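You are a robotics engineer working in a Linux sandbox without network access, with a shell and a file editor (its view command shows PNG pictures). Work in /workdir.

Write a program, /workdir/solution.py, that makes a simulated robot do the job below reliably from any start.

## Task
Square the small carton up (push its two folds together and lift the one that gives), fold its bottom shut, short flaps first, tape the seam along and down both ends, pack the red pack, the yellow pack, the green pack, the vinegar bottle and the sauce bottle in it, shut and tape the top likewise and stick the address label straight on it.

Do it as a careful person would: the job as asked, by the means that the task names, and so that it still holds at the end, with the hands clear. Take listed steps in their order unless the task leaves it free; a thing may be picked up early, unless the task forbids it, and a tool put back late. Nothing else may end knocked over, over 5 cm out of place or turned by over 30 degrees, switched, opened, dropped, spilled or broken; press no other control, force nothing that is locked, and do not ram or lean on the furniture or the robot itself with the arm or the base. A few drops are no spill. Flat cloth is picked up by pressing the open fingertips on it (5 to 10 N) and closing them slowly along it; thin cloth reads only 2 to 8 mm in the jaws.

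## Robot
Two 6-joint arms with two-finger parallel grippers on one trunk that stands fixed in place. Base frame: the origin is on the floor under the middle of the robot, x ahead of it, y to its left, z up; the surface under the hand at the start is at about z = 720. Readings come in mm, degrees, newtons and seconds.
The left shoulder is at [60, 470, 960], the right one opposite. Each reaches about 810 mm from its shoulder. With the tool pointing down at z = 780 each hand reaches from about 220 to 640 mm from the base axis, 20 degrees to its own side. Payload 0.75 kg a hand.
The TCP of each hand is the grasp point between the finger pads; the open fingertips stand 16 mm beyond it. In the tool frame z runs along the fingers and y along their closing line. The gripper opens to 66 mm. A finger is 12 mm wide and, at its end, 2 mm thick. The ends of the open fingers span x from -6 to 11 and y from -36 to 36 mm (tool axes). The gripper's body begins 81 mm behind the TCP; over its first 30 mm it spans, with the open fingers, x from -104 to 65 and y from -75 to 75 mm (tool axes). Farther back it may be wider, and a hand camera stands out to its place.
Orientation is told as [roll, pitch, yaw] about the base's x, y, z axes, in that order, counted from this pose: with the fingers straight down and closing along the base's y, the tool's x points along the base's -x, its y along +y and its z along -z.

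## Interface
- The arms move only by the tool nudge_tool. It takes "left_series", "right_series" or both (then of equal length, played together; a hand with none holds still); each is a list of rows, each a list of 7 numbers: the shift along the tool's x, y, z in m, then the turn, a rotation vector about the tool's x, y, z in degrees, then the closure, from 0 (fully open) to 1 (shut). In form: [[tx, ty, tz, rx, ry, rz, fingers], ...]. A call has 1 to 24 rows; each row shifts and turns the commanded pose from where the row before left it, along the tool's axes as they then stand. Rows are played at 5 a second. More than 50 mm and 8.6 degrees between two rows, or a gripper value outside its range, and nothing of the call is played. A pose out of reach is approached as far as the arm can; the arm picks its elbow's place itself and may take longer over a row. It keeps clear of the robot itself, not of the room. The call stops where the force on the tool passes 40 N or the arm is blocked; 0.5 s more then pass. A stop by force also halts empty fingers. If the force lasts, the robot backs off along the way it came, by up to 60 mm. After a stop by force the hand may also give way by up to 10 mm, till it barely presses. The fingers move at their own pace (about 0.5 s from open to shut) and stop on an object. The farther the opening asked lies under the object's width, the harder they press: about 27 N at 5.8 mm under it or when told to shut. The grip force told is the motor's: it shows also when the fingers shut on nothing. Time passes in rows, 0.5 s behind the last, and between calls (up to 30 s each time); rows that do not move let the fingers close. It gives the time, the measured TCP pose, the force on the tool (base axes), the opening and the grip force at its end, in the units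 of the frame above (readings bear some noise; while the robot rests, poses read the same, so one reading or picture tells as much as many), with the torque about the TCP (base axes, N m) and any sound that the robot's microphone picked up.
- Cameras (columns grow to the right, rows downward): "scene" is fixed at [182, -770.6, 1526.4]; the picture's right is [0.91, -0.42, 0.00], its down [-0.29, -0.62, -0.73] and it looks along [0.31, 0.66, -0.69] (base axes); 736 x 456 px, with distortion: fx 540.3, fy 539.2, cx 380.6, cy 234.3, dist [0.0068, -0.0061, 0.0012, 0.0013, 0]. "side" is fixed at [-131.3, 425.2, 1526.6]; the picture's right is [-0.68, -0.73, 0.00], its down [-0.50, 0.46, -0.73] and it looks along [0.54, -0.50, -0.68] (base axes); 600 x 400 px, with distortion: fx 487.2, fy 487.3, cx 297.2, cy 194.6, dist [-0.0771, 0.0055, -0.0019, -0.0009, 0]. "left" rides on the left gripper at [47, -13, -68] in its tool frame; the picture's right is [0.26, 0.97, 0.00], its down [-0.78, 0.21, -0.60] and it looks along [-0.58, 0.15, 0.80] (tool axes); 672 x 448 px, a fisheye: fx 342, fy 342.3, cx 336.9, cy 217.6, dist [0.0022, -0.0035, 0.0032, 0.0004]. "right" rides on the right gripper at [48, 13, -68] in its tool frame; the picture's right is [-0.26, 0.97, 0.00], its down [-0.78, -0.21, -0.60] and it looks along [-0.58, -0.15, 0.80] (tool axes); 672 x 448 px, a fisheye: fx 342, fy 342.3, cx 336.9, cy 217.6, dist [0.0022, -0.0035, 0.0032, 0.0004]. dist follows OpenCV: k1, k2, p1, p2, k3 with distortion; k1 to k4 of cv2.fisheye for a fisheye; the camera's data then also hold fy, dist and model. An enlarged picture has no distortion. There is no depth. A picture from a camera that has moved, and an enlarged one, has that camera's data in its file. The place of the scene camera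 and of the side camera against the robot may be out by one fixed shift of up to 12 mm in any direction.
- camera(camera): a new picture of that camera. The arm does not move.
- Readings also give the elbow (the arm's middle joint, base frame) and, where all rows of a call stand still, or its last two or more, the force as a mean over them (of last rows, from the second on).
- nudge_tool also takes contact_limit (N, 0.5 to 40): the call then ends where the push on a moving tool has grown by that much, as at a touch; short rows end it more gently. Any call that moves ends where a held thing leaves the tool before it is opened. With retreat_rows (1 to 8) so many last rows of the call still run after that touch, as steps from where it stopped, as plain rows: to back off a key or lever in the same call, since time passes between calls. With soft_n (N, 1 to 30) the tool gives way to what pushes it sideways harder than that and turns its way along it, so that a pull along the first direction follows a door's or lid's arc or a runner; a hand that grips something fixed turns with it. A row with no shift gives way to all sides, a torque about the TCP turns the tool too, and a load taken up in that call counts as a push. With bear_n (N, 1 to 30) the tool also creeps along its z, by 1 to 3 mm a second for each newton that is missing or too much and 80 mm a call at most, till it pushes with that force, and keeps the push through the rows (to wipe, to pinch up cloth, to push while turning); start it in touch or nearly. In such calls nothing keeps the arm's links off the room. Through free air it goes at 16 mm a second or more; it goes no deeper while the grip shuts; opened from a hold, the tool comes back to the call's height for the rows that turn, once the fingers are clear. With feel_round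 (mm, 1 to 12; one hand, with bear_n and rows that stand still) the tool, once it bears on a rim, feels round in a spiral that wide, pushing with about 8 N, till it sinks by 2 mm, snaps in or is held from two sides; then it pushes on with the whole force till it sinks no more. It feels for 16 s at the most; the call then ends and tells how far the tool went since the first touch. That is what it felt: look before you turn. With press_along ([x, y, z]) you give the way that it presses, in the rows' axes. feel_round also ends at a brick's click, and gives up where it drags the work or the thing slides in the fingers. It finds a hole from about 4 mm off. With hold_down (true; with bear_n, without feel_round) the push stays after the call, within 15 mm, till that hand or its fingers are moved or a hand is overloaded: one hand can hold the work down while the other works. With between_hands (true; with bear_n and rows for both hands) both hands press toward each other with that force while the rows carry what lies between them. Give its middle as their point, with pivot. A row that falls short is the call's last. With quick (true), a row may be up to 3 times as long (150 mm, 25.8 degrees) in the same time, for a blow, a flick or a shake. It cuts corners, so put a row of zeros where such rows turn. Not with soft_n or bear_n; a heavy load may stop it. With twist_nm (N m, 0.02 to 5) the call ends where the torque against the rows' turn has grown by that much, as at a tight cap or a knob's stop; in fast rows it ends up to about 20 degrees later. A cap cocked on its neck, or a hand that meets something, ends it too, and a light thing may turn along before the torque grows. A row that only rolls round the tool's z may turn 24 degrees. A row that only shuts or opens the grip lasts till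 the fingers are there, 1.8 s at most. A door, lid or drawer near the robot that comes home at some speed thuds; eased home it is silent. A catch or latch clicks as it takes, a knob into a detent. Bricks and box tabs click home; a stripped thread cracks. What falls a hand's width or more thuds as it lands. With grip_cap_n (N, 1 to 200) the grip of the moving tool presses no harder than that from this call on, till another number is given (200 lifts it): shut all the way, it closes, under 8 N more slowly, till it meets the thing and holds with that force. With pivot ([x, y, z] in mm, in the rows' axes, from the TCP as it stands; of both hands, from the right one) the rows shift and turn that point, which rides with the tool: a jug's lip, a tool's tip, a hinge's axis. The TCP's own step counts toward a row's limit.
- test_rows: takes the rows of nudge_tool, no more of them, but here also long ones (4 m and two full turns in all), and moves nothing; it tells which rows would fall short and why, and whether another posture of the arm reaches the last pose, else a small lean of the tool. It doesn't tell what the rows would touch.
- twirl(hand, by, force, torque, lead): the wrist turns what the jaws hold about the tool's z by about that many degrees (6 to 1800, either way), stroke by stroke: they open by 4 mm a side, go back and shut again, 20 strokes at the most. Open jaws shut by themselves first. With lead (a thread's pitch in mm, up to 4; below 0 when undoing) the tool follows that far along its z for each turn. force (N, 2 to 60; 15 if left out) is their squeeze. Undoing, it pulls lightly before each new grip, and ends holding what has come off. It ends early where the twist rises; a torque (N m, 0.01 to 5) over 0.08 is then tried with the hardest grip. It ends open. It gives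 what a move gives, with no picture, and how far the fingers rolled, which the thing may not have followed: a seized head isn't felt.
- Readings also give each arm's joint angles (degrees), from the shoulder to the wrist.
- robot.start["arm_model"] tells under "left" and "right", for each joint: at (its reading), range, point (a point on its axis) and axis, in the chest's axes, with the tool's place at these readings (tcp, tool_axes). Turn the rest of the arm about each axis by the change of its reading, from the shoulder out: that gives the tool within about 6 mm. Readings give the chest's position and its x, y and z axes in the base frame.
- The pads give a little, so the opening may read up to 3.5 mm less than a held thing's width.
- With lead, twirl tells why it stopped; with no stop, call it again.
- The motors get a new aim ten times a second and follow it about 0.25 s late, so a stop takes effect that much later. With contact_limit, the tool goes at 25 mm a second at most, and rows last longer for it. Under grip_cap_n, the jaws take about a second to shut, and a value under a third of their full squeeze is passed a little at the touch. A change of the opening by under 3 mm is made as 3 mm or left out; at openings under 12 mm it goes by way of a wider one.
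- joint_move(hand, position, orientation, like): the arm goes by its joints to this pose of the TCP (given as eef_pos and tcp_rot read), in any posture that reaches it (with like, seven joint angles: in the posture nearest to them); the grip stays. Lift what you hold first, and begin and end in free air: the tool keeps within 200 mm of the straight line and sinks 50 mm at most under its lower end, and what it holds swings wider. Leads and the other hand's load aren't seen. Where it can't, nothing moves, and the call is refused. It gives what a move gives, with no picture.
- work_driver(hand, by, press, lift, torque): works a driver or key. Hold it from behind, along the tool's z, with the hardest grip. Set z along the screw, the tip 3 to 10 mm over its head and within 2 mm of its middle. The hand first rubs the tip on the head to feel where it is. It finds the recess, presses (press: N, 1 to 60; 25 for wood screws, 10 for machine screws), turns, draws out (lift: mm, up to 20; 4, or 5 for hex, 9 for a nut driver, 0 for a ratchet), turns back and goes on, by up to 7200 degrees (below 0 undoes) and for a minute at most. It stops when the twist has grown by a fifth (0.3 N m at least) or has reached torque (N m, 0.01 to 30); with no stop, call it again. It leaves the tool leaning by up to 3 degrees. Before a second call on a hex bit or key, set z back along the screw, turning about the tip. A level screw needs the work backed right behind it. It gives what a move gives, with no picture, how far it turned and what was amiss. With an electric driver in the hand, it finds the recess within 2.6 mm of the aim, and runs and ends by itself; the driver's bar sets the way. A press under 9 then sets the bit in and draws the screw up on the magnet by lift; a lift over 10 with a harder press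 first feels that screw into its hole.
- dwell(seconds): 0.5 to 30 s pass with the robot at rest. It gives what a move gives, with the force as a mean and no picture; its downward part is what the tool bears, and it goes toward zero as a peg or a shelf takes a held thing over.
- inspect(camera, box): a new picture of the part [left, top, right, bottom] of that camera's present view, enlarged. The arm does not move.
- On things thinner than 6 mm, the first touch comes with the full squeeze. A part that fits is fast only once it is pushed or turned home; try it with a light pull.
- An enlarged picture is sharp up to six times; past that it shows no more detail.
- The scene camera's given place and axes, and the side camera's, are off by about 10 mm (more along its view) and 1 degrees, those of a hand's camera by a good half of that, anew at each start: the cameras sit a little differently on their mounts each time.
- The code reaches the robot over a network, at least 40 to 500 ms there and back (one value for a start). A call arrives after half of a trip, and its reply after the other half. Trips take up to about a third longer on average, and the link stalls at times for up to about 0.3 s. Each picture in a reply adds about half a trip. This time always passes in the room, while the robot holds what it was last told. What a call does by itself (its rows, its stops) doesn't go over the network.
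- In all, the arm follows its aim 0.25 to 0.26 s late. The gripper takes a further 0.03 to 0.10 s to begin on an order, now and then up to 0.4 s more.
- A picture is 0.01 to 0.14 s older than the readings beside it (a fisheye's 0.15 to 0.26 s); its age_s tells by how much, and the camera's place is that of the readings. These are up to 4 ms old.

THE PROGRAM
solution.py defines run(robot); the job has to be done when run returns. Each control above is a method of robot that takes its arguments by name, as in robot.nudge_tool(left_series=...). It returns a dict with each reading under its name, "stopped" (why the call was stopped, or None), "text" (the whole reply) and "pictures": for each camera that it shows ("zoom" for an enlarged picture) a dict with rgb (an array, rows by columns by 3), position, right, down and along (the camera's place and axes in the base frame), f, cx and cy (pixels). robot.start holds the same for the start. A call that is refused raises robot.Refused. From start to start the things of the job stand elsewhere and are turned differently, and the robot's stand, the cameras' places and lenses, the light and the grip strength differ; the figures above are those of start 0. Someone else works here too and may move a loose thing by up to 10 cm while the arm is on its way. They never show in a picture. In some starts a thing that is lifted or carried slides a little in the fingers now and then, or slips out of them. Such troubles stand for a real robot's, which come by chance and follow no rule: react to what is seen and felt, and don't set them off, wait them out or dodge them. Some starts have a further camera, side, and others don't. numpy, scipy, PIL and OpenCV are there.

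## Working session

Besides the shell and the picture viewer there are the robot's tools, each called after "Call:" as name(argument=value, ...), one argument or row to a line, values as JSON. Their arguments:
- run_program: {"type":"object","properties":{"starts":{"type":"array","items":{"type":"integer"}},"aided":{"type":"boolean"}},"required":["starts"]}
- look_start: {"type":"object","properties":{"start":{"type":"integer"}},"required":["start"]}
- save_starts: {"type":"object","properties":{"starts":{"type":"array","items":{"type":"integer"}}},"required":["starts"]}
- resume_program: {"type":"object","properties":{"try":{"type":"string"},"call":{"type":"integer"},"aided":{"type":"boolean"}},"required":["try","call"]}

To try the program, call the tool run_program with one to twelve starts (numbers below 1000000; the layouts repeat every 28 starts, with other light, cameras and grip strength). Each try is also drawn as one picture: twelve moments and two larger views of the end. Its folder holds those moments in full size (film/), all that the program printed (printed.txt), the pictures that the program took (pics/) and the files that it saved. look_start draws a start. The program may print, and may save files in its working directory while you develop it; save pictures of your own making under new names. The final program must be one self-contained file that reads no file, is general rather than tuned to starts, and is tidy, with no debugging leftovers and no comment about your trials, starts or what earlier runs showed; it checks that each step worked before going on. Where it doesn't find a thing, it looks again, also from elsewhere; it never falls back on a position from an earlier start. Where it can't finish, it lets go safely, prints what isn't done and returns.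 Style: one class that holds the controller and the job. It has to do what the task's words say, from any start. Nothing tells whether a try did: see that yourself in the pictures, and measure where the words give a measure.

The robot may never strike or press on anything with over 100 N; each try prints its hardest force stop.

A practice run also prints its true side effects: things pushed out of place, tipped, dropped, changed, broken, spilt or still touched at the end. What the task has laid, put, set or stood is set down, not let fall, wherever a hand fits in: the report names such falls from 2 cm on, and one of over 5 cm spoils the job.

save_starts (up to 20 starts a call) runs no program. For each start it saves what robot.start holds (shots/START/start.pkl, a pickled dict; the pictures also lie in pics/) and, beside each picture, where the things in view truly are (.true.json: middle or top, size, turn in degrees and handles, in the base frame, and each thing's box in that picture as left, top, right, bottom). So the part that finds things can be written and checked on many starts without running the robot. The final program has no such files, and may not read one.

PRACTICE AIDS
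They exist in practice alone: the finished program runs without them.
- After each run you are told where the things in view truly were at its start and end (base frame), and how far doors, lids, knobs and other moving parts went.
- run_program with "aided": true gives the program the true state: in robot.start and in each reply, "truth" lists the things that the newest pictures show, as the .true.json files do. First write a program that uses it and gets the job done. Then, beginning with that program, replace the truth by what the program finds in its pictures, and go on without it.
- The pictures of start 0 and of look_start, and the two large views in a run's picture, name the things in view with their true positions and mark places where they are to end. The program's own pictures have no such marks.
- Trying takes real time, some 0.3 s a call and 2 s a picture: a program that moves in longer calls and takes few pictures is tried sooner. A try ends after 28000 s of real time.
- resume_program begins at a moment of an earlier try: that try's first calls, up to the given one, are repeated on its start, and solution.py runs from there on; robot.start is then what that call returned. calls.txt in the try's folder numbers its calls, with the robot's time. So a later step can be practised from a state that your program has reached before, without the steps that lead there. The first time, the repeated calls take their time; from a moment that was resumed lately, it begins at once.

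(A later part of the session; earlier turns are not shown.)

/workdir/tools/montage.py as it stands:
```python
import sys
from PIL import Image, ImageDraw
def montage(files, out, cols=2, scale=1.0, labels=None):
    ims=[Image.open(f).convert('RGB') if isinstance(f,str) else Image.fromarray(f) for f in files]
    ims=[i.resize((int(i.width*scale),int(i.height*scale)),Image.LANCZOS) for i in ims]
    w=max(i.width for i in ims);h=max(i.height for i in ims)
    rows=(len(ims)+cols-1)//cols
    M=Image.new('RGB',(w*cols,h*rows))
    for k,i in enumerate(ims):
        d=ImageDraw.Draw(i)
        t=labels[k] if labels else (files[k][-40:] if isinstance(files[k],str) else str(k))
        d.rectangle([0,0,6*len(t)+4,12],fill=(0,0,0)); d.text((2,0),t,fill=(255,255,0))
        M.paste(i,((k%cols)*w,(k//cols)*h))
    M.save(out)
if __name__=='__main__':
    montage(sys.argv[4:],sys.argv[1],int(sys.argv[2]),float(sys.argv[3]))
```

```bash
cd /workdir; cat src/m_square.py src/m_label.py src/d_shapes.py; grep -v '^      ' runs/098_start0/log.txt | tail -12; grep '^      ' runs/098_start0/log.txt | tail -32
```

```text
    # ------------------------------------------------------------------ squaring up

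    @staticmethod
    def fold_touch(hand, style, angle, out=0.0, up=0.0):
        """Fingertip and tool pose, in the flat carton's frame, on a fold when the walls stand at an angle.

        Only a fingertip's very edge can start a fold, since a flat face clamps its two layers. The left
        hand backs the lower layer with a corner, turned aside so that its other finger clears the rising wall.
        The style is the place along the folds, the left fold's travel, and which way round the hand is.
        """
        offset, travel, side = style
        angle = np.asarray(angle, float)
        zero = np.zeros(angle.shape)
        start = travel * (1 - cos(np.minimum(angle, 90))) - 185
        if hand == 'left':
            turn, lean, back = (np.interp(angle, [0, 22, 45, 65, 90], v) for v in
                                ([55, 55, 78, 85, 85], [30, 30, 22, 15, 12], [0, 0, 14, 30, 48]))
            tip = np.array([-2, -33.0 * side, 16])
            R = rot(Y, -back) @ rot(Z, side * turn) @ rot(Y, -lean) @ axes(-Z, y=X * side)
            point = [start - out, offset + zero, 1 + 15 * sin(back) + up]
        else:
            lean, tip = np.interp(angle, [0, 20, 60, 90], [10, 14, 14, 8]), np.array([3, 33.0 * side, 16])
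            R = rot(Y, lean) @ axes(-Z, y=X * side)
            point = [start + 220 + 150 * cos(angle) + out, offset + zero, 3.7 + 150 * sin(angle) + up]
        return tip, touching(np.stack(point, axis=-1), R, tip)

    def plan_squaring(self, force):
        """Where the flat carton has to lie, and how to touch its folds, for both hands to fit and push with a force."""
        flat, blocks = self.things['flat carton'], self.obstacles('flat carton', 'table')
        moves = np.array(list(itertools.product(range(-80, 21, 20), range(-80, 61, 20), range(-18, 19, 6))))
        places = flat @ pose(moves * [1, 1, 0], rot(Z, moves[:, 2]))
        halfway = flat @ pose(moves * [0.5, 0.5, 0], rot(Z, moves[:, 2] / 2))
        rim = block_points((-185, 185), (-143, 143), (5, 6), 20)
        free = np.minimum(distance(place(places, rim), blocks), distance(place(halfway, rim), blocks) + 4)
        effort = length(moves * [1, 1, 3]) / 25 + 6 * moves.any(1)
        angles, best = np.array([2, 2, 22, 45, 65, 90, 135]), (-np.inf,)
        for travel, offset in itertools.product((150, 110, 75), (0, -25, 25, -45, 45)):
            cost = effort + abs(offset) / 12 + (150 - travel) / 40
            worth = np.flatnonzero(((free > 9) & (20 - cost > best[0])) | ~moves.any(1))
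            room = distance(place(places[worth], along([[(travel - 295, w, 106) for w in (-143, 143)]], 20)[0]), blocks)
            sides = {}
            for hand in HANDS:
                paths = [self.fold_touch(hand, (offset, travel, side), angles, up=80 * np.eye(7)[0])[1] for side in (1, -1)]
                scores = ease(hand, places[worth, None, None] @ paths, hand_points(OPENING, 8), blocks)
                room, sides[hand] = np.minimum(room, scores.max(1)), 1 - 2 * scores.argmax(1)
                q = np.nan_to_num(inverse(hand, places[worth] @ paths[0][1]))
                room = np.minimum(room, 20 + 4 * (self.strength(hand, q, places[worth, :3, 0], TIP) - force))
            for k, score in enumerate(np.minimum(room, 20) - cost[worth]):
                if score > best[0]:
                    best = (score, room[k], places[worth[k]], {h: (offset, travel, sides[h][k]) for h in HANDS})
        return best[1:]

    def slide_carton(self, target):
        """Presses on the flat carton with both hands and draws it to another place."""
        flat, blocks = self.things['flat carton'], self.obstacles('flat carton', 'table')
        way = np.concatenate([[pose(50 * Z) @ flat, flat], between(flat, target, 12), [pose(50 * Z) @ target]])
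        paths = {}
        for hand in HANDS:
            s = SIDE[hand]
            presses = [touching((-s * u, w, 10), axes(-Z + s * X * tan(lean), y=Y * flip), TIP) for lean in (0, 18, 32)
                       for u, w in ((100, 0), (130, -30), (70, -30), (130, -90)) for flip in (1, -1)]
            options = way @ np.array(presses)[:, None]
            paths[hand] = options[np.minimum(ease(hand, options, hand_points(OPENING, 8), blocks), 25).argmax()]
        self.hover('flat carton', {h: inv(flat) @ paths[h][0] for h in HANDS}, OPENING)
        if gap(flat, self.things['flat carton'])[0] > 8:
            return
        self.move({h: pose(6 * Z) @ paths[h][1] for h in HANDS}, step=15, free=True)
        self.move({h: paths[h][1] for h in HANDS}, rows=3, push={h: (-9 * Z, TIP) for h in HANDS})
        drag = {h: 5 * unit(paths[h][-2, :3, 3] - paths[h][1, :3, 3]) for h in HANDS}
        self.follow({h: paths[h][2:5] for h in HANDS}, push={h: (drag[h] - 9 * Z, TIP) for h in HANDS})
        self.follow({h: paths[h][5:-1] for h in HANDS})
        self.move({h: paths[h][-2] for h in HANDS}, rows=2, push={h: (-6 * Z, TIP) for h in HANDS})
        self.move({h: paths[h][-1] for h in HANDS}, step=12, push={h: NO_PUSH for h in HANDS})
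        self.things['flat carton'] = target

    def open_sleeve(self, styles, height):
        """Pushes the folds together, lifts the right one and works the creases. False if it stays flat."""
        above = {h: self.fold_touch(h, styles[h], 2, 9, 80)[1] for h in HANDS}
        flat = self.hover('flat carton', above, OPENING)
        u, tips, level_of = flat[:3, 0], {h: self.fold_touch(h, styles[h], 0)[0] for h in HANDS}, {}

        def at(angle, out=0.0, up=0.0, hands=HANDS):
            return {h: flat @ self.fold_touch(h, styles[h], angle, out, up + level_of.get(h, 0))[1] for h in hands}

        def squeeze(force):
            return {h: (force * (SIDE[h] * u - 0.17 * Z * (h == 'left' and force > 9)), tips[h]) for h in HANDS}

        def tip(hand):
            return place(inv(flat) @ self.tool(hand), tips[hand])

        self.settle(at(2, 9, 25))
        self.settle(at(2, 9, 6))
        self.move({**at(2, 9, -5, ['left']), **at(2, 9, -13, ['right'])}, step=4)
        level_of = {'left': tip('left')[2] - 1, 'right': tip('right')[2] + height}
        self.move(at(2, 9, 7), free=True)
        self.settle({**at(2, 7, 1.5, ['left']), **at(2, 7, 0, ['right'])}, tolerance=0.7)
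        self.move(at(2), rows=4, push=squeeze(2))
        self.note('touch')
        self.move(at(2), rows=3, push=squeeze(10))
        self.note(2)
        self.move(at(8), rows=4)
        self.move(at(8), rows=4, push=squeeze(26))
        self.note(8)
        for angle, force in ((15, 26), (24, 22), (34, 15)):
            self.move(at(angle), rows=5, push=squeeze(force))
            self.note(angle)
            if not -15 < length(tip('right') - tip('left')) - 220 - 150 * cos(angle) < 15:
                self.move(at(4, 9, 60), rows=8, step=8, push={h: NO_PUSH for h in HANDS})
                return False
        for angle, force in ((46, 9), (60, 5), (74, 3), (88, 2)):
            self.move(at(angle), rows=5, step=8, push=squeeze(force))
            self.note(angle)
        self.move(at(88, 0, -6, ['right']), rows=4, push={'right': (-2 * u - 7 * Z, tips['right'])})
        self.move(at(88, 25, 20, ['left']), step=12, push={'left': NO_PUSH})
        self.move(at(60, 10, 190, ['left']))
        self.move(at(60, 60, 230, ['left']))
        self.follow(at(np.linspace(92, 137, 14), 0, -2, ['right']), push={'right': (-u - 3 * Z, tips['right'])})
        self.note(135)
        self.take(self.robot.dwell(seconds=9))
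        self.follow(at(np.arange(135, 89, -5), 5, 4, ['right']), push={'right': NO_PUSH})
        self.move(at(90, 22, 14, ['right']), step=10)
        self.move(at(90, 22, 70, ['right']))
        del self.things['flat carton']
        self.things['box'] = flat @ pose((styles['left'][1] - 75, 0, 76.6), rot(X, -90))
        return True

    def square_up(self):
        for height, force in ((0, 20), (1.5, 23), (-1, 25), (3, 25)):
            for _ in range(4):
                _, place_for_it, styles = self.plan_squaring(force); print('plan',round(_),place_for_it[:2,3],round(yaw_of(place_for_it)),styles)
                if np.allclose(place_for_it, self.things['flat carton']):
                    break
                self.slide_carton(place_for_it)
                self.look_for('flat carton', *HANDS)
            else:
                raise Trouble('the flat carton does not slide')
            if self.open_sleeve(styles, height):
                self.look_for('box', *HANDS)
                return
            self.look_for('flat carton', *HANDS)
        raise Trouble('the carton stays flat')
    # ------------------------------------------------------------------ the label

    @staticmethod
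    def label_pinch(pitch, slant, side):
        """Tool pose, in the label's frame, that pinches its free end and bends it up by the pitch."""
        return pose((0, -19, 0), rot(X, -pitch)) @ touching((0, -23, 0), rot(Z, slant) @ axes(Y, x=side * X), TIP)

    def plan_label(self):
        """The tool's ways for peeling the label off and for rolling it onto the box, and its place there."""
        box, blocks, best = self.frame('box'), self.obstacles('label'), (-np.inf,)
        label, points = self.things['label'], hand_points(32, 18)
        peel = pose([(0, 0, -9), (0, 0, 0), (0, -6, 16), (0, -18, 42), (0, -30, 70), (0, -36, 100)])
        roll = pose([(0, 76 - 76 * cos(a), 76 * sin(a) + 1.5 + 30 * (a > 50)) for a in (51, 50, 40, 30, 20, 10, 0)])
        for slant, side in itertools.product((0, -20, 20, -40, 40, -60, 60), (1, -1)):
            takes = [(label @ peel @ self.label_pinch(pitch, slant, side), bend, abs(pitch - 30) / 6)
                     for pitch in (25, 35, 45, 55, 65) for bend in (1, -1)]
            takes = [(np.concatenate([[way[0] @ pose(-35 * Z)], way]), *rest) for way, *rest in takes]
            places = [box @ pose((0, w, 70), rot(Z, yaw)) for w in (33, -33) for yaw in (90, -90)]
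            lays = [(np.concatenate([way, [way[-1] @ pose(-35 * Z)]]), bend, abs(pitch - 32) / 3, at)
                    for at in places for pitch in (34, 42) for bend in (1, -1)
                    for way in [at @ roll @ self.label_pinch(pitch, slant, side)]]
            chosen = [max(((min(ease('right', way, points, blocks, bend), most) - most - cost, way, bend, *rest)
                           for way, bend, cost, *rest in options), key=lambda option: option[0])
                      for options, most in ((takes, 18), (lays, 8))]
            score = chosen[0][0] + chosen[1][0] - abs(slant) / 10
            if score > best[0]:
                best = (score, chosen[0][1:], chosen[1][1:]); self.dbg=(slant,side,round(chosen[0][0]),round(chosen[1][0]))
        if best[0] < -32:
            raise Trouble('the label is out of reach')
        return best[1:]

    def stick_label(self):
        """Peels the label off, rolls it onto the box, and presses it down."""
        self.look_for('label', 'right')
        (take, bend), (lay, lay_bend, at) = self.plan_label()
        L=self.things['label']
        self.travel({'right': inverse('right', take[0], bend)}, opening={'right': 32})
        self.settle({'right': take[0]})
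        self.confirm('label', 'right')
        take = self.things['label'] @ inv(L) @ take
        self.settle({'right': take[1]})
        self.move({'right': take[2]}, rows=3, opening={'right': [20, 8, 0]})
        self.move({'right': take[2]}, rows=3)
        self.lab('shut',L)
        for T in take[3:]:
            self.move({'right': T}, step=6)
        self.lab('off',L)
        del self.things['label']
        self.held['right'] = block_points((-60, 60), (-25, 25), (20, 115), 40)
        self.travel({'right': inverse('right', lay[0], lay_bend)})
        self.held['right'] = np.zeros((0, 3))
        self.settle({'right': lay[0]})
        self.settle({'right': lay[1]})
        self.see('hover',at)
        for T in lay[2:-1]:
            self.move({'right': T}, rows=3)
            self.see('lay',at)
        box = self.frame('box')
        u, w, _ = place(inv(box) @ at, (0, 12, 0))
        hold = box @ pose(w * Y) @ self.hold_touch(90, u)
        self.come_down({'left': pose(8 * Z) @ hold}, 30, 40)
        self.move({'left': hold}, rows=4, push={'left': (-8 * Z, TIP)})
        self.see('held',at)
        self.drive({'right': [self.goal['right']] * 3}, opening={'right': 12})
        self.see('open',at)
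        self.move({'right': lay[-1]}, step=5)
        self.see('out',at)
        self.draw_back('right')
        self.shift({'left': 30 * Z}, step=8, push={'left': NO_PUSH})
        self.rest('left')
        self.see('free',at)
        dabs = [box @ touching((u, w, 70), axes(-Z + Y * tan(10), x=-X), TIP) for u in (0, -19, -38, -50, 19, 38, 50)]
        self.come_down({'right': pose(25 * Z) @ dabs[0]}, 30, 50)
        for T in dabs:
            self.move({'right': pose(25 * Z) @ T}, free=True)
            self.move({'right': T}, rows=4)
            self.move({'right': T}, rows=3, push={'right': (-10 * Z, TIP)})
            self.move({'right': pose(25 * Z) @ T}, rows=3, push={'right': NO_PUSH})
            self.lab('dab',at)
        self.see('done',at)


def block_points(x, y, z, spacing):
    grids = [np.linspace(a, b, max(2, round((b - a) / spacing) + 1)) for a, b in (x, y, z)]
    points = np.array(list(itertools.product(*grids)))
    return points[np.any((points == points.min(0)) | (points == points.max(0)), axis=1)]


GRIPPER_BODY = np.concatenate([block_points((-22, 22), (-77, 77), (-102, -75), 24),
                               block_points((-104, -58), (-23, 23), (-140, -97), 24),
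                               block_points((42, 65), (-26, 26), (-98, -66), 26),
                               block_points((-33, 33), (-33, 33), (-225, -110), 33)])
GUN_POINTS = np.concatenate([block_points((-153, -22), (-29, -5), (14, 44), 30),
                             block_points((110, 153), (-62, -15), (0, 58), 30),
                             [(40 + 55 * cos(a), 7.5 + 55 * sin(a), z) for a in range(0, 360, 30) for z in (0, 56)]])


def finger_points(opening, first=0):
    """Points on the fingers' edges (tool frame), from `first` mm behind their ends."""
    back = np.array([d for d in (0, 8, 18, 30, 45, 60, 75, 90) if d >= first], float)
    wide, thick = np.minimum(0.21 * back, 15), np.minimum(1.5 + 0.43 * back, 32)
    return np.concatenate([np.column_stack([x, side * (opening / 2 + y + 0 * back), 16 - back])
                           for x in (-3 - wide, 9 + wide) for y in (0, thick) for side in (1, -1)])


def hand_points(opening, first=0):
    return np.concatenate([finger_points(opening, first), GRIPPER_BODY])


def block(T, size, middle=(0, 0, 0)):
    """An obstacle: a block of the given size about a point of a frame."""
    return inv(T @ pose(middle)), np.array(size, float) / 2


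def distance(points, blocks):
    """Least distance of points (..., n, 3) from the blocks; below zero inside."""
    least = np.full(points.shape[:-2], np.inf)
    for T, half in blocks:
        d = np.abs(points @ T[:3, :3].T + T[:3, 3]) - half
        least = np.minimum(least, (length(np.maximum(d, 0)) + np.minimum(d.max(-1), 0)).min(-1))
    return least


def joint_room(q):
    """Degrees left to the nearest joint limit, stretched elbow or straight wrist, for each path (..., n, 6)."""
    room = np.minimum(q - [*LOW[:2], 16, *LOW[3:]], HIGH - q).min(axis=(-1, -2))
    room = np.minimum(room, np.abs(q[..., 4]).min(-1) - 8)
    if q.shape[-2] > 1:
        room = np.minimum(room, 100 - np.abs(np.diff(q, axis=-2)).max(axis=(-1, -2)))
    return np.nan_to_num(room, nan=-99)


TABLE_TOP = block(pose((600, 0, TABLE - 50)), (1000, 2000, 100))
ROBOT_STAND = block(pose((0, 0, 635)), (350, 1200, 400))
HAND_BALLS = np.array([[0, 0, -190, 40], [0, 0, -140, 38], [0, 0, -90, 30], [0, 52, -88, 30], [0, -52, -88, 30],
                       [-80, 0, -118, 36], [52, 0, -82, 28], [0, 36, -45, 26], [0, -36, -45, 26], [3, 0, 0, 22]])


def arm_balls(hand, q):
    """Middles and radii of balls that cover an arm."""
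    points, _, T = chain(hand, q)
    k = np.linspace(0, 1, 6)[:-1, None]
    links = [points[..., [i], :] * (1 - k) + points[..., [i + 1], :] * k for i in (1, 2)]
    return np.concatenate(links + [place(T, HAND_BALLS[:, :3])], axis=-2), np.r_[[50] * 6, [42] * 4, HAND_BALLS[:, 3]]


def apart(left, right):
    """Distance between the arms at given joint angles."""
    (a, radii), (b, _) = arm_balls('left', np.nan_to_num(left)), arm_balls('right', np.nan_to_num(right))
    return (length(a[..., :, None, :] - b[..., None, :, :]) - radii - radii[:, None]).min(axis=(-1, -2))


def ease(hand, poses, points, blocks, bend=1):
    """How well paths of tool poses (..., n, 4, 4) fit: the lesser of clearance and twice the joints' room."""
    poses = np.asarray(poses)
    score = np.array(2.0 * joint_room(inverse(hand, poses, bend)))
    good = score > 0
    score[good] = np.minimum(score[good], distance(place(poses[good], points), blocks).min(-1))
    return score


def touching(point, R, tip):
    """Tool pose with orientation R that puts `tip` (tool frame) at a point."""
    return pose(np.asarray(point, float) - np.einsum('...ij,...j->...i', R, np.asarray(tip, float)), R)


def spaced(poses, n=3):
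    """Poses with n - 1 more between each two."""
    return np.concatenate([poses[:1]] + [between(a, b, n) for a, b in zip(poses, poses[1:])])
== 4 taping the bottom call 223 t 438 cpu 1
station room -198 20
carry [ 370. -115.  -41.] 0 42 {'left': (65, -15.0, -15.0, np.int64(-1)), 'right': (58, 0, 0, np.int64(1))}
   saw box [229, 230] 0.22 at [ 374 -104  865] -43 moved [0.7 0.9 1.6] 0.4 err [ 6.6 -1.7  0.7] 0.3 sh -2 [-3  1 -1 -1 88 87 46 51] | bbf:51 fbf:48 lbf:87 lw:90 rbf:87 rw:90
   saw box [249, 250] 0.22 at [ 373 -118  863] -41 moved [ 2.9 -3.2 -0.9] -0.3 err [ 4.4 -0.5 -0.9] -0.3 sh -2 [-4  2 -1  0 88 87 47 48] | bbf:50 fbf:48 lbf:87 lw:90 rbf:87 rw:90
station room 22 0
   saw gun [254] 0.23 at [ 552 -571  719] 12 moved [ 2.6  1.8 -0.3] 0.3 err [-0.4 -0.3 -0.7] 0.2
   saw box [265] 0.36 at [ 370 -118  865] -41 moved [-2.7  0.4  1.6] -0.2 err [1.5 0.1 0.7] -0.5 sh -2 [-4  2 -1  0 88 87 45 47] | bbf:50 fbf:48 lbf:87 lw:90 rbf:87
   grip 0.23 [ 0.5 -0.1 -7.4] [ 0.   2.3 -0. ]
   saw box [338, 339] 0.24 at [ 374 -119  866] -41 moved [ 4.1 -0.8  1.2] 0.1 err [ 6.7 -0.8  1.9] -0.4 sh -2 [-4  1 -2 -1 90 90 90 90] | bbf:90 fbf:90 lbf:90 lw:90 rbf:90 rw:90
taped [np.float64(1.0), np.float64(1.0)]
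== end call 343 t 667 cpu 14
      241 down l e[ 0.7 -1.5  3.6] F[-12   0   3] r e[-0.5 -0.4  4.3] F[14 -2  3] | bbf:50 fbf:48 lbf:87 lw:90 rbf:87 rw:90 c[317, -173, 865] -41 90
      258 ('gripped', 'gun', 21.6) r e[ 1.   0.1 -0.2] F[-1  1 -2] | bbf:50 fbf:48 lbf:87 lw:90 rbf:87 c[319, -174, 864] -41 90
      277 [152 100  82   0   0] 0 roller [152.2   0.2  98.6] F [ 3  7 -1] w 21.6 | 317, -175, 864] -41 90
      280 [150  12  82   0   0] 0 roller [153.2  -2.   14.1] F [ 0 -1 -3] w 21.6 | 317, -175, 864] -41 90
      281 [134  12  82   0   0] 0 roller [134.3  -0.9  11.3] F [ 2  6 -3] w 21.6 | 317, -175, 864] -41 90
      282 [124  12  82  -6   0] 2 roller [111.4   1.   10.7] F [ 6  5 -3] w 22.4 | 317, -175, 864] -41 90 heard: rip
      283 [124  56  82  -8   0] 4 roller [106.3   0.7  53.5] F [ 8  2 -7] w 23.2 | 317, -175, 864] -41 90 heard: rip
      284 [124  72  82  -3   0] 4 roller [109.4   3.1  77. ] F [ 0 -5 -5] w 22.0 | 317, -175, 864] -41 90
      285 [122  88  82   0   0] 0 roller [123.7  -0.6  90.2] F [ 0 -5 -8] w 21.6 | 317, -175, 864] -41 90
      286 [104  89  82   0   0] 0 roller [103.8  -1.7  87.6] F [ 1  7 -1] w 21.6 | 317, -175, 864] -41 90
      287 [103  83  82   0  -6] -1 roller [104.5  -1.7  83.7] F [1 3 0] w 21.6 | 317, -176, 864] -41 90
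      288 [100  83  82   0  -9] -1 roller [103.8  -2.5  83.3] F [1 2 3] w 21.6 | 317, -176, 864] -41 90 heard: rip
      289 [70 83 81  0 -9] -1 roller [73.8 -2.6 83.8] F [1 3 4] w 21.6 | 317, -176, 864] -41 90 heard: rip
      290 [40 83 78  0 -9] -1 roller [40.4 -3.6 83.3] F [1 3 4] w 21.6 | 317, -176, 864] -41 90 heard: rip
      297 [38 83 78  0 -9] -1 roller [39.1 -5.7 83.9] F [1 0 0] w 21.6 | 317, -175, 864] -41 90
      298 [ 5 83 67  0 -9] -2 roller [ 1.2 -0.7 83.3] F [ 1 -3  1] w 21.6 | 317, -175, 864] -41 90 heard: rip
      299 [-30  83  56   0  -8] -3 roller [-36.   -0.4  82.5] F [ 2 -4  0] w 21.6 | 318, -175, 864] -41 90 heard: rip
      300 [-62  83  47   0  -8] -4 roller [-70.5   0.6  81. ] F [ 3 -4  1] w 21.6 | 318, -175, 864] -41 90 heard: rip
      301 [-98  83  37   0  -8] -3 roller [-106.1    1.3   77. ] F [ 4 -5  0] w 22.0 | 318, -175, 864] -41 90 heard: rip
      302 [-116   83   32    0   -1] -3 roller [-118.8   -1.3   82.5] F [ 6 -4 -6] w 21.6 | 318, -175, 864] -41 90
      303 [-131   70   30    0    0] 0 roller [-131.9    0.7   73.1] F [ 7 -6 -7] w 21.6 | 318, -175, 864] -41 90
      304 [-128   58   30    1    0] 0 roller [-129.1   -0.8   56.9] F [-9  7 -4] w 21.6 | 318, -175, 864] -41 90
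      305 [-124   55   30    7    0] 2 roller [-118.    -0.6   59.5] F [-14   7  -4] w 23.2 | 318, -175, 864] -41 90 heard: rip
      306 [-124   52   30    8    0] 3 roller [-117.6   -0.5   59.6] F [-16   6  -3] w 23.2 | 318, -175, 864] -41 90
      307 [-124    2   30    8    0] 3 roller [-117.1   -0.5   14.2] F [-9  0 -2] w 23.2 | 318, -175, 864] -41 90 heard: rip
      308 [-124    1   40    7    0] 5 roller [-114.3   -2.2    8.2] F [-13   5  -5] w 23.2 | 318, -175, 864] -41 90
      309 [-124    1   45    7    0] 4 roller [-114.5   -0.9   13.8] F [-13   5  -2] w 23.2 | 318, -175, 864] -41 90
      310 [-125    1   50    7    0] 2 roller [-117.3   -0.3   15.7] F [-14   4   1] w 23.2 | 318, -175, 864] -41 90
      311 [-127    3   55    7    0] 0 roller [-120.1   -0.    18.2] F [-14   4   1] w 23.2 | 318, -175, 864] -41 90
      312 [-142    8   48    0    0] 0 roller [-143.2   -0.7   12.1] F [ 4 -5 -5] w 22.8 | 318, -175, 864] -41 90
      313 [-150   70   50    0    0] 0 roller [-150.7    0.6   72.3] F [ 1 -1 -6] w 22.8 | 318, -175, 864] -41 90
      330 down r e[ 1.2  1.  -3.6] F[-5  2 -5] | rw:90 c[318, -174, 864] -41 90 heard: snap
```

```bash
cd /workdir; for f in $(grep -l snap runs/*/log.txt runs/*/printed.txt 2>/dev/null); do echo "## $f"; grep -B5 -A1 snap $f | cut -c1-170; done | tail -120
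```

```text
## runs/058_start13/log.txt
90 t319 roller [111.4 -12.9  70.3] err [  5.   -1.  -10.9] F [ 4.1  5.3 -1.8] w 21.8 box [ 368.  -104.5  864. ] -32.0 90 [90.3, 87.7] gun [ 31.8  12.3 146.7] 
along t322 roller [47.9 -4.4 80.1] err [-2.7  2.7 -2. ] F [0.2 3.8 1.8] w 22.4 box [ 368.  -104.5  864. ] -32.0 90 [90.3, 88.5] gun [  7.5  10.2 152.9]  rip
left off t324 roller [49.1 -5.  80.4] err [-1.7  2.1 -1.7] F [-0.1  2.8  0.9] w 22.1 box [ 369. -103.  864.] -32.0 90 [90.3, 88.5] gun [  6.8   9.9 152.6] 
left side t328 roller [49.7 -5.7 80.3] err [-0.6  1.7 -1.7] F [ 0.9  2.7 -0.5] w 22.1 box [ 366.5 -107.5  864. ] -32.0 90 [90.2, 88.9] gun [  6.7   9.8 152.7] 
along t332 roller [-36.1  -8.4  73.8] err [-3.1 -0.2 -7. ] F [ 1.1 -4.5 -4. ] w 21.8 box [ 366.5 -107.5  864. ] -32.0 90 [90.2, 89.4] gun [-37.3  12.5 150.2]  rip, rip
end t336 roller [-122.6  -11.5   69. ] err [ -4.5  -2.8 -10.3] F [ 3.7 -4.  -5.4] w 21.8 box [ 366.5 -107.5  864. ] -32.0 90 [90.1, 89.5] gun [-85.7  12.6 132. ]  snap
30 t337 roller [-117.3   -7.4   70.9] err [ 7.1  2.1 -5.6] F [ 4.3 -3.6 -5.1] w 21.8 box [ 366.5 -107.5  864. ] -32.0 90 [90.1, 89.5] gun [-90.9  12.1 129.1] 
## runs/059_start13/log.txt
 (10,13,70) rerr[19.5 -7.1 -5.1] off[-18.1  -8.  -45.3] t348 roller [ 11.4 -15.1  36.1] F [ 4.9 -3.4 -0.6] w 21.8 gunerr [3.5 7.9 0. ] 
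 (-20,13,63) rerr[38.9 -7.6  0.6] off[-18.1  -8.  -44.9] t350 roller [  0.9 -15.6  38.2] F [10.  -4.  -2.2] w 22.8 gunerr [4.4 8.8 4.2] 
 (-50,13,56) rerr[62.3 -3.6 11.4] off[-18.1  -8.  -37. ] t352 roller [ -5.7 -11.6  49.4] F [13.8 -4.   1.9] w 22.8 gunerr [3.2 9.  6.8] 
 (-80,13,48) rerr[20.7  8.4 17.4] off[-18.1  -8.  -24.8] t354 roller [-77.4   0.4  63.5] F [ 4.3 -4.8  9.4] w 23.8 gunerr [-0.3  7.3  2.7] 
 (-100,13,42) rerr[35.5 -2.5  1.1] off[-18.1  -8.  -24. ] t356 roller [-82.5 -10.5  59.4] F [12.3 -5.1 -3. ] w 24.1 gunerr [ 1.5  7.  10.4] 
 (-112,13,38) rerr[9.2 1.8 4.6] off[-18.1  -8.  -20.8] t357 roller [-120.9   -6.2   63.6] F [ 4.8 -1.6 -0.4] w 24.8 gunerr [-1.5  6.2 12. ]  snap
 (-117,12,35) rerr[14.6  2.6  3.1] off[-17.7  -8.  -21.7] t359 roller [-120.4   -5.4   64.4] F [ 5.3 -1.7 -1.2] w 24.8 gunerr [-0.5  5.7 12.4] 
## runs/060_start13/log.txt
 (20,13,76) rerr[ 0.5 -2.1 -3.8] off[-6.  -8.  -0.2] t330 roller [ 14.5 -10.1  81.7] F [1.1 5.5 1.6] w 21.8 gunerr [2.9 8.9 2.1]  rip
SAVED
 (-10,13,68) rerr[-2.  -2.8 -4.8] off[-6.  -8.  -3.6] t333 roller [-18.  -10.8  78. ] F [ 1.2 -3.  -0.9] w 21.8 gunerr [1.8 9.3 4.2]  rip, rip
 (-40,13,58) rerr[-6.7 -0.5 -5.3] off[-6.  -8.  -7.3] t335 roller [-52.7  -8.5  74.1] F [ 1.8 -2.8 -4. ] w 21.8 gunerr [-0.2 10.   5.9]  rip
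 (-70,13,48) rerr[-4.5 -1.1 -4.3] off[ -6.   -8.  -10.3] t338 roller [-80.5  -9.1  71.4] F [ 2.9 -3.4 -2.6] w 21.8 gunerr [-2.7 10.6  7.3] 
 (-95,13,40) rerr[-3.5  0.7 -3.1] off[ -6.   -8.  -12.5] t340 roller [-104.5   -7.3   69.5] F [ 4.3 -4.  -1. ] w 21.8 gunerr [-4.6 10.6  7.6]  snap, rip
 (-115,13,35) rerr[-11.8   0.3 -12. ] off[  0.   -8.  -12.5] t342 roller [-126.8   -7.7   58.5] F [ 2.6 -4.7 -4.6] w 21.8 gunerr [-4.9  9.4  8. ] 
--
 (-125,-50,30) rerr[0.9 3.7 2. ] off[  2.1  -8.  -12.5] t351 roller [-122.3   -4.3    9.5] F [-4.7 -0.  -2.2] w 21.8 gunerr [-6.4 10.1  6.4]  rip
off (-135,-50,30) rerr[-7.7  3.   2.2] off[  2.1  -8.  -12.5] t352 roller [-140.6   -5.     9.7] F [ 3.4 -4.  -4. ] w 21.8 gunerr [-6.2 10.   5.9] 
off (-150,-50,30) rerr[-6.2  3.   2. ] off[  2.1  -8.  -12.5] t354 roller [-154.1   -5.     9.5] F [ 3.5 -5.1 -4.9] w 21.8 gunerr [-5.8  9.9  6.1] 
off (-170,-50,30) rerr[-4.4  3.   1.8] off[  2.1  -8.  -12.5] t355 roller [-172.3   -5.     9.3] F [ 4.7 -4.  -4.3] w 21.8 gunerr [-6.   9.   6.2] 
off (-200,-50,30) rerr[-5.3  3.   1.7] off[  2.1  -8.  -12.5] t356 roller [-203.2   -5.     9.2] F [ 5.9 -4.8 -3.3] w 21.8 gunerr [-5.   8.4  5.4] 
 (-200,100,50) rerr[1.9 2.3 1.4] off[  2.1  -8.  -12.5] t366 roller [-196.    -5.7  158.9] F [ 3.6 -4.1 -7.7] w 21.8 gunerr [-2.5  7.7  3.5]  snap
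## runs/079_start13/log.txt
[124.5  58.   82.   -8.    0. ] t317 roller [117.9   4.3  63.2] F [ 6  1 -6] w 21.8 gun [3.6 0.7 7.9] 89 | bbf:90 fbf:90 lbf:90 lw:88 rbf:90 rw:88 c[311, -171, 864] -43 9
[124.  72.  82.  -5.  -1.] t319 roller [101.7   7.5  80.2] F [-1 -3 -6] w 21.8 gun [3.1 1.1 5.9] 89 | bbf:90 fbf:90 lbf:90 lw:88 rbf:90 rw:88 c[310, -172, 864] -43 90
[118.  81.  82.  -2.  -5.] t320 roller [112.5   1.8  87.1] F [ 0 -3 -7] w 21.8 gun [3.4 1.4 7.2] 89 | bbf:90 fbf:90 lbf:90 lw:88 rbf:90 rw:88 c[310, -172, 864] -43 90
[102.  83.  82.   0.  -8.] t322 roller [108.7  -4.1  81.1] F [ 1  3 -3] w 21.8 gun [3.4 0.7 5.7] 87 | bbf:90 fbf:90 lbf:90 lw:88 rbf:90 rw:88 c[310, -172, 864] -43 90
[40. 83. 78.  0. -8.] t324 roller [41.4 -2.4 78.5] F [ 2  0 -6] w 21.8 gun [4.  1.4 5.7] 87 | bbf:90 fbf:90 lbf:90 lw:88 rbf:90 rw:88 c[310, -172, 864] -43 90
[-96.  83.  38.   0.  -8.] t335 roller [-105.6    2.2   78.4] F [ 5 -4 -5] w 21.8 gun [1.  3.8 5.4] 90 | bbf:90 fbf:90 lbf:90 lw:88 rbf:90 rw:88 c[311, -171, 864] -43 90 
[-112.   83.   34.    1.   -6.] t337 roller [-114.3    5.1   83.1] F [ 6 -5 -6] w 21.8 gun [5.7 3.3 1.3] 90 | bbf:90 fbf:90 lbf:90 lw:88 rbf:90 rw:88 c[311, -171, 864] -4
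--
[-124.5   14.    30.     8.     0. ] t341 roller [-90.3  15.3  61.5] F [ 0  0 10] w 23.1 gun [5.  3.  6.5] 89 | bbf:90 fbf:90 lbf:90 lw:88 rbf:90 rw:88 c[311, -171, 864] 
[-135.   14.   30.    0.    0.] t343 roller [-120.3   14.6   57.9] F [ 4 -1  8] w 24.1 gun [5.  3.9 8.2] 85 | bbf:90 fbf:90 lbf:90 lw:88 rbf:90 rw:88 c[311, -171, 864] -4
[-160.   10.   30.    0.    0.] t344 roller [-163.6    9.3   22.1] F [ 5 -3 -5] w 21.8 gun [ 6.4  2.2 -0.8] 92 | bbf:90 fbf:90 lbf:90 lw:88 rbf:90 rw:88 c[311, -171, 864]
away t346 roller [-161.8  -17.    35.3] F [-9  7 -5] w 21.8 gun [ 5.9  2.6 -0.8] 92 | bbf:90 fbf:90 lbf:90 lw:88 rbf:90 rw:88 c[311, -171, 864] -43 90
away t347 roller [-162.9  -42.    56.4] F [-9  6 -4] w 21.8 gun [ 5.8  2.4 -1.2] 92 | bbf:90 fbf:90 lbf:90 lw:88 rbf:90 rw:88 c[311, -171, 864] -43 90
away t349 roller [-163.3  -67.4   75.6] F [-8  5 -4] w 21.8 gun [ 5.8  2.2 -0.5] 92 | bbf:90 fbf:90 lbf:90 lw:88 rbf:90 rw:88 c[311, -171, 864] -43 90 heard: snap
box at [ 362.1 -116.1  864. ] -43 off by [-0.  -1.4  0. ] 0 | bbf:90 fbf:90 ftf:1 lbf:90 rbf:90 rw:88 c[311, -171, 864] -43 90
## runs/080_start13/log.txt
[104  83  82   0  -4] [ 0.  0. -0.] t324 roller [108.7   1.8  86.7] F [ 1  0 -5] w 21.8 gun [4.4 1.4 3.2] 88 | bf:90 rw:88 c[311, -171, 864] -43 90
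[104  83  82   0 -10] [0. 0. 3.] t326 roller [109.4  -0.7  86.2] F [ 0  0 -6] w 21.8 gun [4.1 1.5 3.5] 87 | bf:90 rw:88 c[311, -171, 864] -43 90
[104  83  82   0 -10] [-0. -0.  3.] t327 roller [108.   -3.1  85.8] F [-1 -3 -6] w 21.8 gun [3.5 1.5 3.1] 87 | bf:90 rw:88 c[311, -171, 864] -43 90
[ 72  83  81   0 -10] [ 0.  0. -1.] t329 roller [76.9 -1.9 80.8] F [1 6 1] w 21.8 gun [4.1 0.9 2.6] 87 | bf:90 rw:88 c[311, -171, 864] -43 90
[ 40  83  78   0 -10] [ 0.  0. -2.] t330 roller [42.9 -0.7 80.7] F [0 4 1] w 21.8 gun [4.5 2.2 2.6] 87 | bf:90 rw:88 c[311, -171, 864] -43 90
[ 40  83  78   0 -10] [ 0.  0. -2.] t340 roller [43.3 -0.2 80.6] F [0 4 3] w 21.8 gun [4.  1.6 2.5] 87 | bf:90 rw:88 c[311, -171, 864] -43 90 heard: snap, rip
[  5  83  67   0 -10] [ 0.  0. -3.] t342 roller [ 2.   1.7 80.2] F [ 2 -4 -4] w 21.8 gun [4.9 1.9 3.1] 87 | bf:90 rw:88 c[311, -171, 864] -43 90 heard: rip
[-30  83  56   0 -10] [ 0.  0. -4.] t343 roller [-35.   -0.5  79.2] F [ 2 -4 -3] w 21.8 gun [4.2 3.  3.2] 88 | bf:90 rw:88 c[311, -171, 864] -43 90
[-62  83  47   0 -10] [ 0.  0. -4.] t345 roller [-66.7   2.2  78.4] F [ 4 -5 -3] w 21.8 gun [4.6 3.5 3.2] 88 | bf:90 rw:88 c[311, -171, 864] -43 90
[-90  83  39   0 -10] [ 0.  0. -5.] t346 roller [-95.4   2.3  77.9] F [ 5 -5 -3] w 21.8 gun [4.  3.6 3.1] 88 | bf:90 rw:88 c[311, -171, 864] -43 90 heard: snap
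[-120   83   33    0   -7] [ 0.  0. -5.] t348 roller [-127.5    4.8   74.3] F [ 4 -4 -5] w 21.8 gun [3.9 4.3 3.9] 89 | bf:90 rw:88 c[311, -171, 864] -43 90
--
[-124   10   30    8    0] [ 1. -1.  0.] t354 roller [-122.6    8.8   22.7] F [-6  0 -2] w 22.1 gun [ 4.5  5.3 -0.8] 91 | bf:90 rw:88 c[311, -171, 864] -43 90 heard: rip
[-135   10   30    0    0] [0. 0. 0.] t355 roller [-137.9    8.5   22.8] F [ 6 -5 -4] w 22.1 gun [ 4.6  5.6 -0.2] 90 | bf:90 rw:88 c[311, -171, 864] -43 90
[-160   10   30    0    0] [0. 0. 0.] t357 roller [-162.3    9.    21.3] F [ 8 -6 -5] w 22.1 gun [ 4.3  5.9 -0.3] 90 | bf:90 rw:88 c[311, -171, 864] -43 90
away t358 roller [-159.9  -17.3   36. ] F [-9  7 -5] w 22.1 gun [ 4.3  5.6 -0.8] 90 | bf:90 rw:88 c[311, -171, 864] -43 90
away t360 roller [-161.6  -42.6   55.9] F [-9  7 -5] w 22.1 gun [ 4.1  5.5 -1. ] 90 | bf:90 rw:88 c[311, -171, 864] -43 90
away t361 roller [-161.4  -69.    75.1] F [-8  5 -4] w 22.1 gun [ 4.2  5.5 -1.3] 90 | bf:90 rw:88 c[311, -171, 864] -43 90 heard: snap
box at [ 362.2 -115.3  864. ] -42 off by [-0.6 -0.7  0. ] 1 | bbf:90 fbf:90 ftf:1 lbf:90 rbf:90 rw:88 c[312, -171, 864] -42 90
## runs/083_start13/log.txt
[38 83 78  0 -8] [-2. -0. -4.] t340 roller [36.2 -1.8 78.9] F [ 0 -2  1] w 21.8 gun [4.5 5.9 4.2] 93 | bf:90 rw:88 c[311, -172, 864] -42 90
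[ 5 83 67  0 -8] [-2. -0. -3.] t342 roller [ 1.3  0.3 78.1] F [ 2 -4  3] w 21.8 gun [3.9 6.6 4.4] 92 | bf:90 rw:88 c[311, -172, 864] -42 90 heard: rip
[-30  83  56   0  -7] [-2. -0. -3.] t344 roller [-33.    1.7  76.9] F [ 2 -4  2] w 21.8 gun [3.1 7.1 4.4] 92 | bf:90 rw:88 c[311, -172, 864] -42 90 heard: rip
[-62  83  47   0  -7] [-2. -0. -2.] t346 roller [-67.8   2.1  76.4] F [ 4 -4  3] w 21.8 gun [2.6 7.7 4.6] 92 | bf:90 rw:88 c[311, -172, 864] -42 90
[-94  83  38   0  -7] [-2. -0. -3.] t347 roller [-99.5   4.8  73.2] F [ 5 -3  1] w 21.8 gun [2.6 7.7 5.4] 92 | bf:90 rw:88 c[311, -172, 864] -42 90
[-131   83   32    0   -7] [-2. -0. -3.] t349 roller [-149.6   -1.3   53. ] F [ 6 -5 -6] w 21.8 gun [3.2 8.8 2.6] 93 | bf:90 rw:88 c[311, -172, 864] -42 90 heard: snap
[-126   54   31    2    0] [-2. -0. -3.] t351 roller [-127.7    0.2   46.8] F [-11   7  -4] w 21.8 gun [2.9 8.3 2.7] 91 | bf:90 rw:88 c[311, -172, 864] -42 90
## runs/091_start13/log.txt
around [0. 0. 0.] yaw 0 tilt 0 [76.0, 114.0, 0.0] [794.0, 796.0] r e[ 0.1 -0.4  0.9] F[-1  1 -4] w31.7 heard: snap
shut [ 0.1  2.  11. ] yaw 0 tilt 0 [76.0, 114.0, 0.0] [795.0, 816.0] r e[0.3 3.  7.2] F[ 1 -3  6] w0.0
## runs/092_start13/log.txt
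shut [ 0.1  1.  10. ] yaw 0 tilt 7 [76.0, 114.0, 0.0] [795.0, 816.0] r e[-0.2  0.7 -0.3] F[-1  3 -5] w0.0 heard: snap
off [ -0.3 -47.1  88. ] yaw -1 tilt 38 [76.0, 114.0, 0.0] [851.0, 916.0] r e[-0.6 -1.6 -0.1] F[-1  1 -3] w0.0
## runs/093_start12/log.txt
      291 [-124   48   30    7    0] [ 0. -0. -1.] roller [-120.8   -3.7   55.9] F [-7  0 -2] w 21.8 | :90 fbf:90 lbf:90 lw:89 rbf:90 rw:89
      292 [-124    8   30    7    0] [ 2. -0. -1.] roller [-118.7   -3.4   18.1] F [-6  0 -2] w 22.6 | :90 fbf:90 lbf:90 lw:89 rbf:90 rw:89 heard: rip
      293 [-138    8   30    0    0] [ 2. -0. -1.] roller [-136.9   -3.4    9.9] F [ 5 -4 -4] w 22.6 | :90 fbf:90 lbf:90 lw:89 rbf:90 rw:89
      294 [-160    8   30    0    0] [ 2. -0. -1.] roller [-159.5   -3.2    8.3] F [ 7 -4 -5] w 22.6 | :90 fbf:90 lbf:90 lw:89 rbf:90 rw:89
      295 away roller [-160.   -82.    63.7] F [-8  4 -5] w 22.6 | :90 fbf:90 lbf:90 lw:89 rbf:90 rw:89
      312 down r e[ 1.6 -1.2 -1.5] F[-4  1 -3] |  heard: snap
   saw box [319, 320] 0.22 at [ 339 -114  864] -41 moved [ 0.4 -1.1 -2. ] 0.8 err [4.1 2.7 0.2] 0.5 sh 1 [-3 -1 -1  0 90 90 90 90] | bbf:90 fbf:90 lbf:90 lw:89 rbf:90 rw:
## runs/095_start0/log.txt
      282 [-124    8   30    7    0] [ 1. -0.  7.] roller [-119.8   -1.1   18.8] F [-8  2 -4] w 23.2 | bf:90 rw:90 c[316, -158, 864] -43 90 heard: rip
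      283 [-124    8   30    7    0] [ 1. -0.  7.] roller [-119.9   -1.6   19.3] F [-14   6  -4] w 23.2 | bf:90 rw:90 c[316, -158, 864] -43 90
room 82.30216348132139
      286 [-124    8   38    7    0] [ 2. -0.  7.] roller [-116.9   -2.4   21. ] F [-13   6  -4] w 23.2 | bf:90 rw:90 c[316, -158, 864] -43 90
room 87.9816042675071
      288 [-124    8   46    7    0] [ 3. -0.  7.] roller [-114.9   -2.7   23.5] F [-13   6  -4] w 23.2 | bf:90 rw:90 c[316, -158, 864] -43 90 heard: snap
room 94.24192548982677
## runs/098_start0/log.txt
      309 [-124    1   45    7    0] 4 roller [-114.5   -0.9   13.8] F [-13   5  -2] w 23.2 | 318, -175, 864] -41 90
      310 [-125    1   50    7    0] 2 roller [-117.3   -0.3   15.7] F [-14   4   1] w 23.2 | 318, -175, 864] -41 90
      311 [-127    3   55    7    0] 0 roller [-120.1   -0.    18.2] F [-14   4   1] w 23.2 | 318, -175, 864] -41 90
      312 [-142    8   48    0    0] 0 roller [-143.2   -0.7   12.1] F [ 4 -5 -5] w 22.8 | 318, -175, 864] -41 90
      313 [-150   70   50    0    0] 0 roller [-150.7    0.6   72.3] F [ 1 -1 -6] w 22.8 | 318, -175, 864] -41 90
      330 down r e[ 1.2  1.  -3.6] F[-5  2 -5] | rw:90 c[318, -174, 864] -41 90 heard: snap
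   saw box [338, 339] 0.24 at [ 374 -119  866] -41 moved [ 4.1 -0.8  1.2] 0.1 err [ 6.7 -0.8  1.9] -0.4 sh -2 [-4  1 -2 -1 90 90 90 90] | bbf:90 fbf:90 lbf:90 lw:90 rbf:9
```

```bash
cd /workdir; ls runs/095_start0 runs/095_start0/pics | tail -30; tail -12 runs/095_start0/log.txt | cut -c1-200; ls runs/098_start0/film
```

```text
259_right.json
259_right.png
263_right.json
263_right.png
272_right.json
272_right.png
279_left.json
279_left.png
293_right.json
293_right.png
324_side.json
324_side.png
325_zoom.json
325_zoom.png
327_zoom.json
327_zoom.png
329_zoom.json
329_zoom.png
331_zoom.json
331_zoom.png
333_zoom.json
333_zoom.png
335_zoom.json
335_zoom.png
337_zoom.json
337_zoom.png
339_zoom.json
339_zoom.png
341_zoom.json
341_zoom.png
      290 [-125    8   52    7    0] [ 2. -0.  7.] roller [-115.1   -1.2   29.2] F [-13   4   0] w 23.2 | bf:90 rw:90 c[316, -158, 864] -43 90
room 97.01174104483295
      292 [-127    8   57    7    0] [ 1. -0.  7.] roller [-117.4   -0.9   30.6] F [-12   6   2] w 23.2 | bf:90 rw:90 c[316, -158, 864] -43 90
room 92.32921650686492
      294 [-140    8   57    0    0] [ 1. -0.  7.] roller [-138.9   -0.    18.4] F [ 4 -5 -6] w 22.8 | bf:90 rw:90 c[316, -158, 864] -43 90
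room 77.64788340916259
      296 [-160    8   57    0    0] [ 1. -0.  7.] roller [-159.5    0.    18.5] F [ 4 -4 -5] w 22.4 | bf:90 rw:90 c[316, -158, 864] -43 90
room 64.15142901217934
      298 [-190    8   57    0    0] [ 1. -0.  7.] roller [-190.2   -0.8   18.3] F [ 5 -5 -5] w 22.4 | bf:90 rw:90 c[316, -158, 864] -43 90
room 45.28085595356912
      300 [-190   60   57    0    0] [ 1. -0.  7.] roller [-190.1   -1.1   70. ] F [ 2 -3 -6] w 22.4 | bf:90 rw:90 c[316, -158, 864] -43 90
room 88.74053328299789
00_438s.png
01_462s.png
02_490s.png
03_490s.png
04_517s.png
05_547s.png
06_576s.png
07_608s.png
08_641s.png
09_641s.png
10_670s.png
11_673s.png
```

```bash
cd /workdir; python3 tools/montage.py view/m.png 3 0.8 runs/095_start0/pics/{325,327,329,331,335,341}_zoom.png
```

```text
(no output)
```

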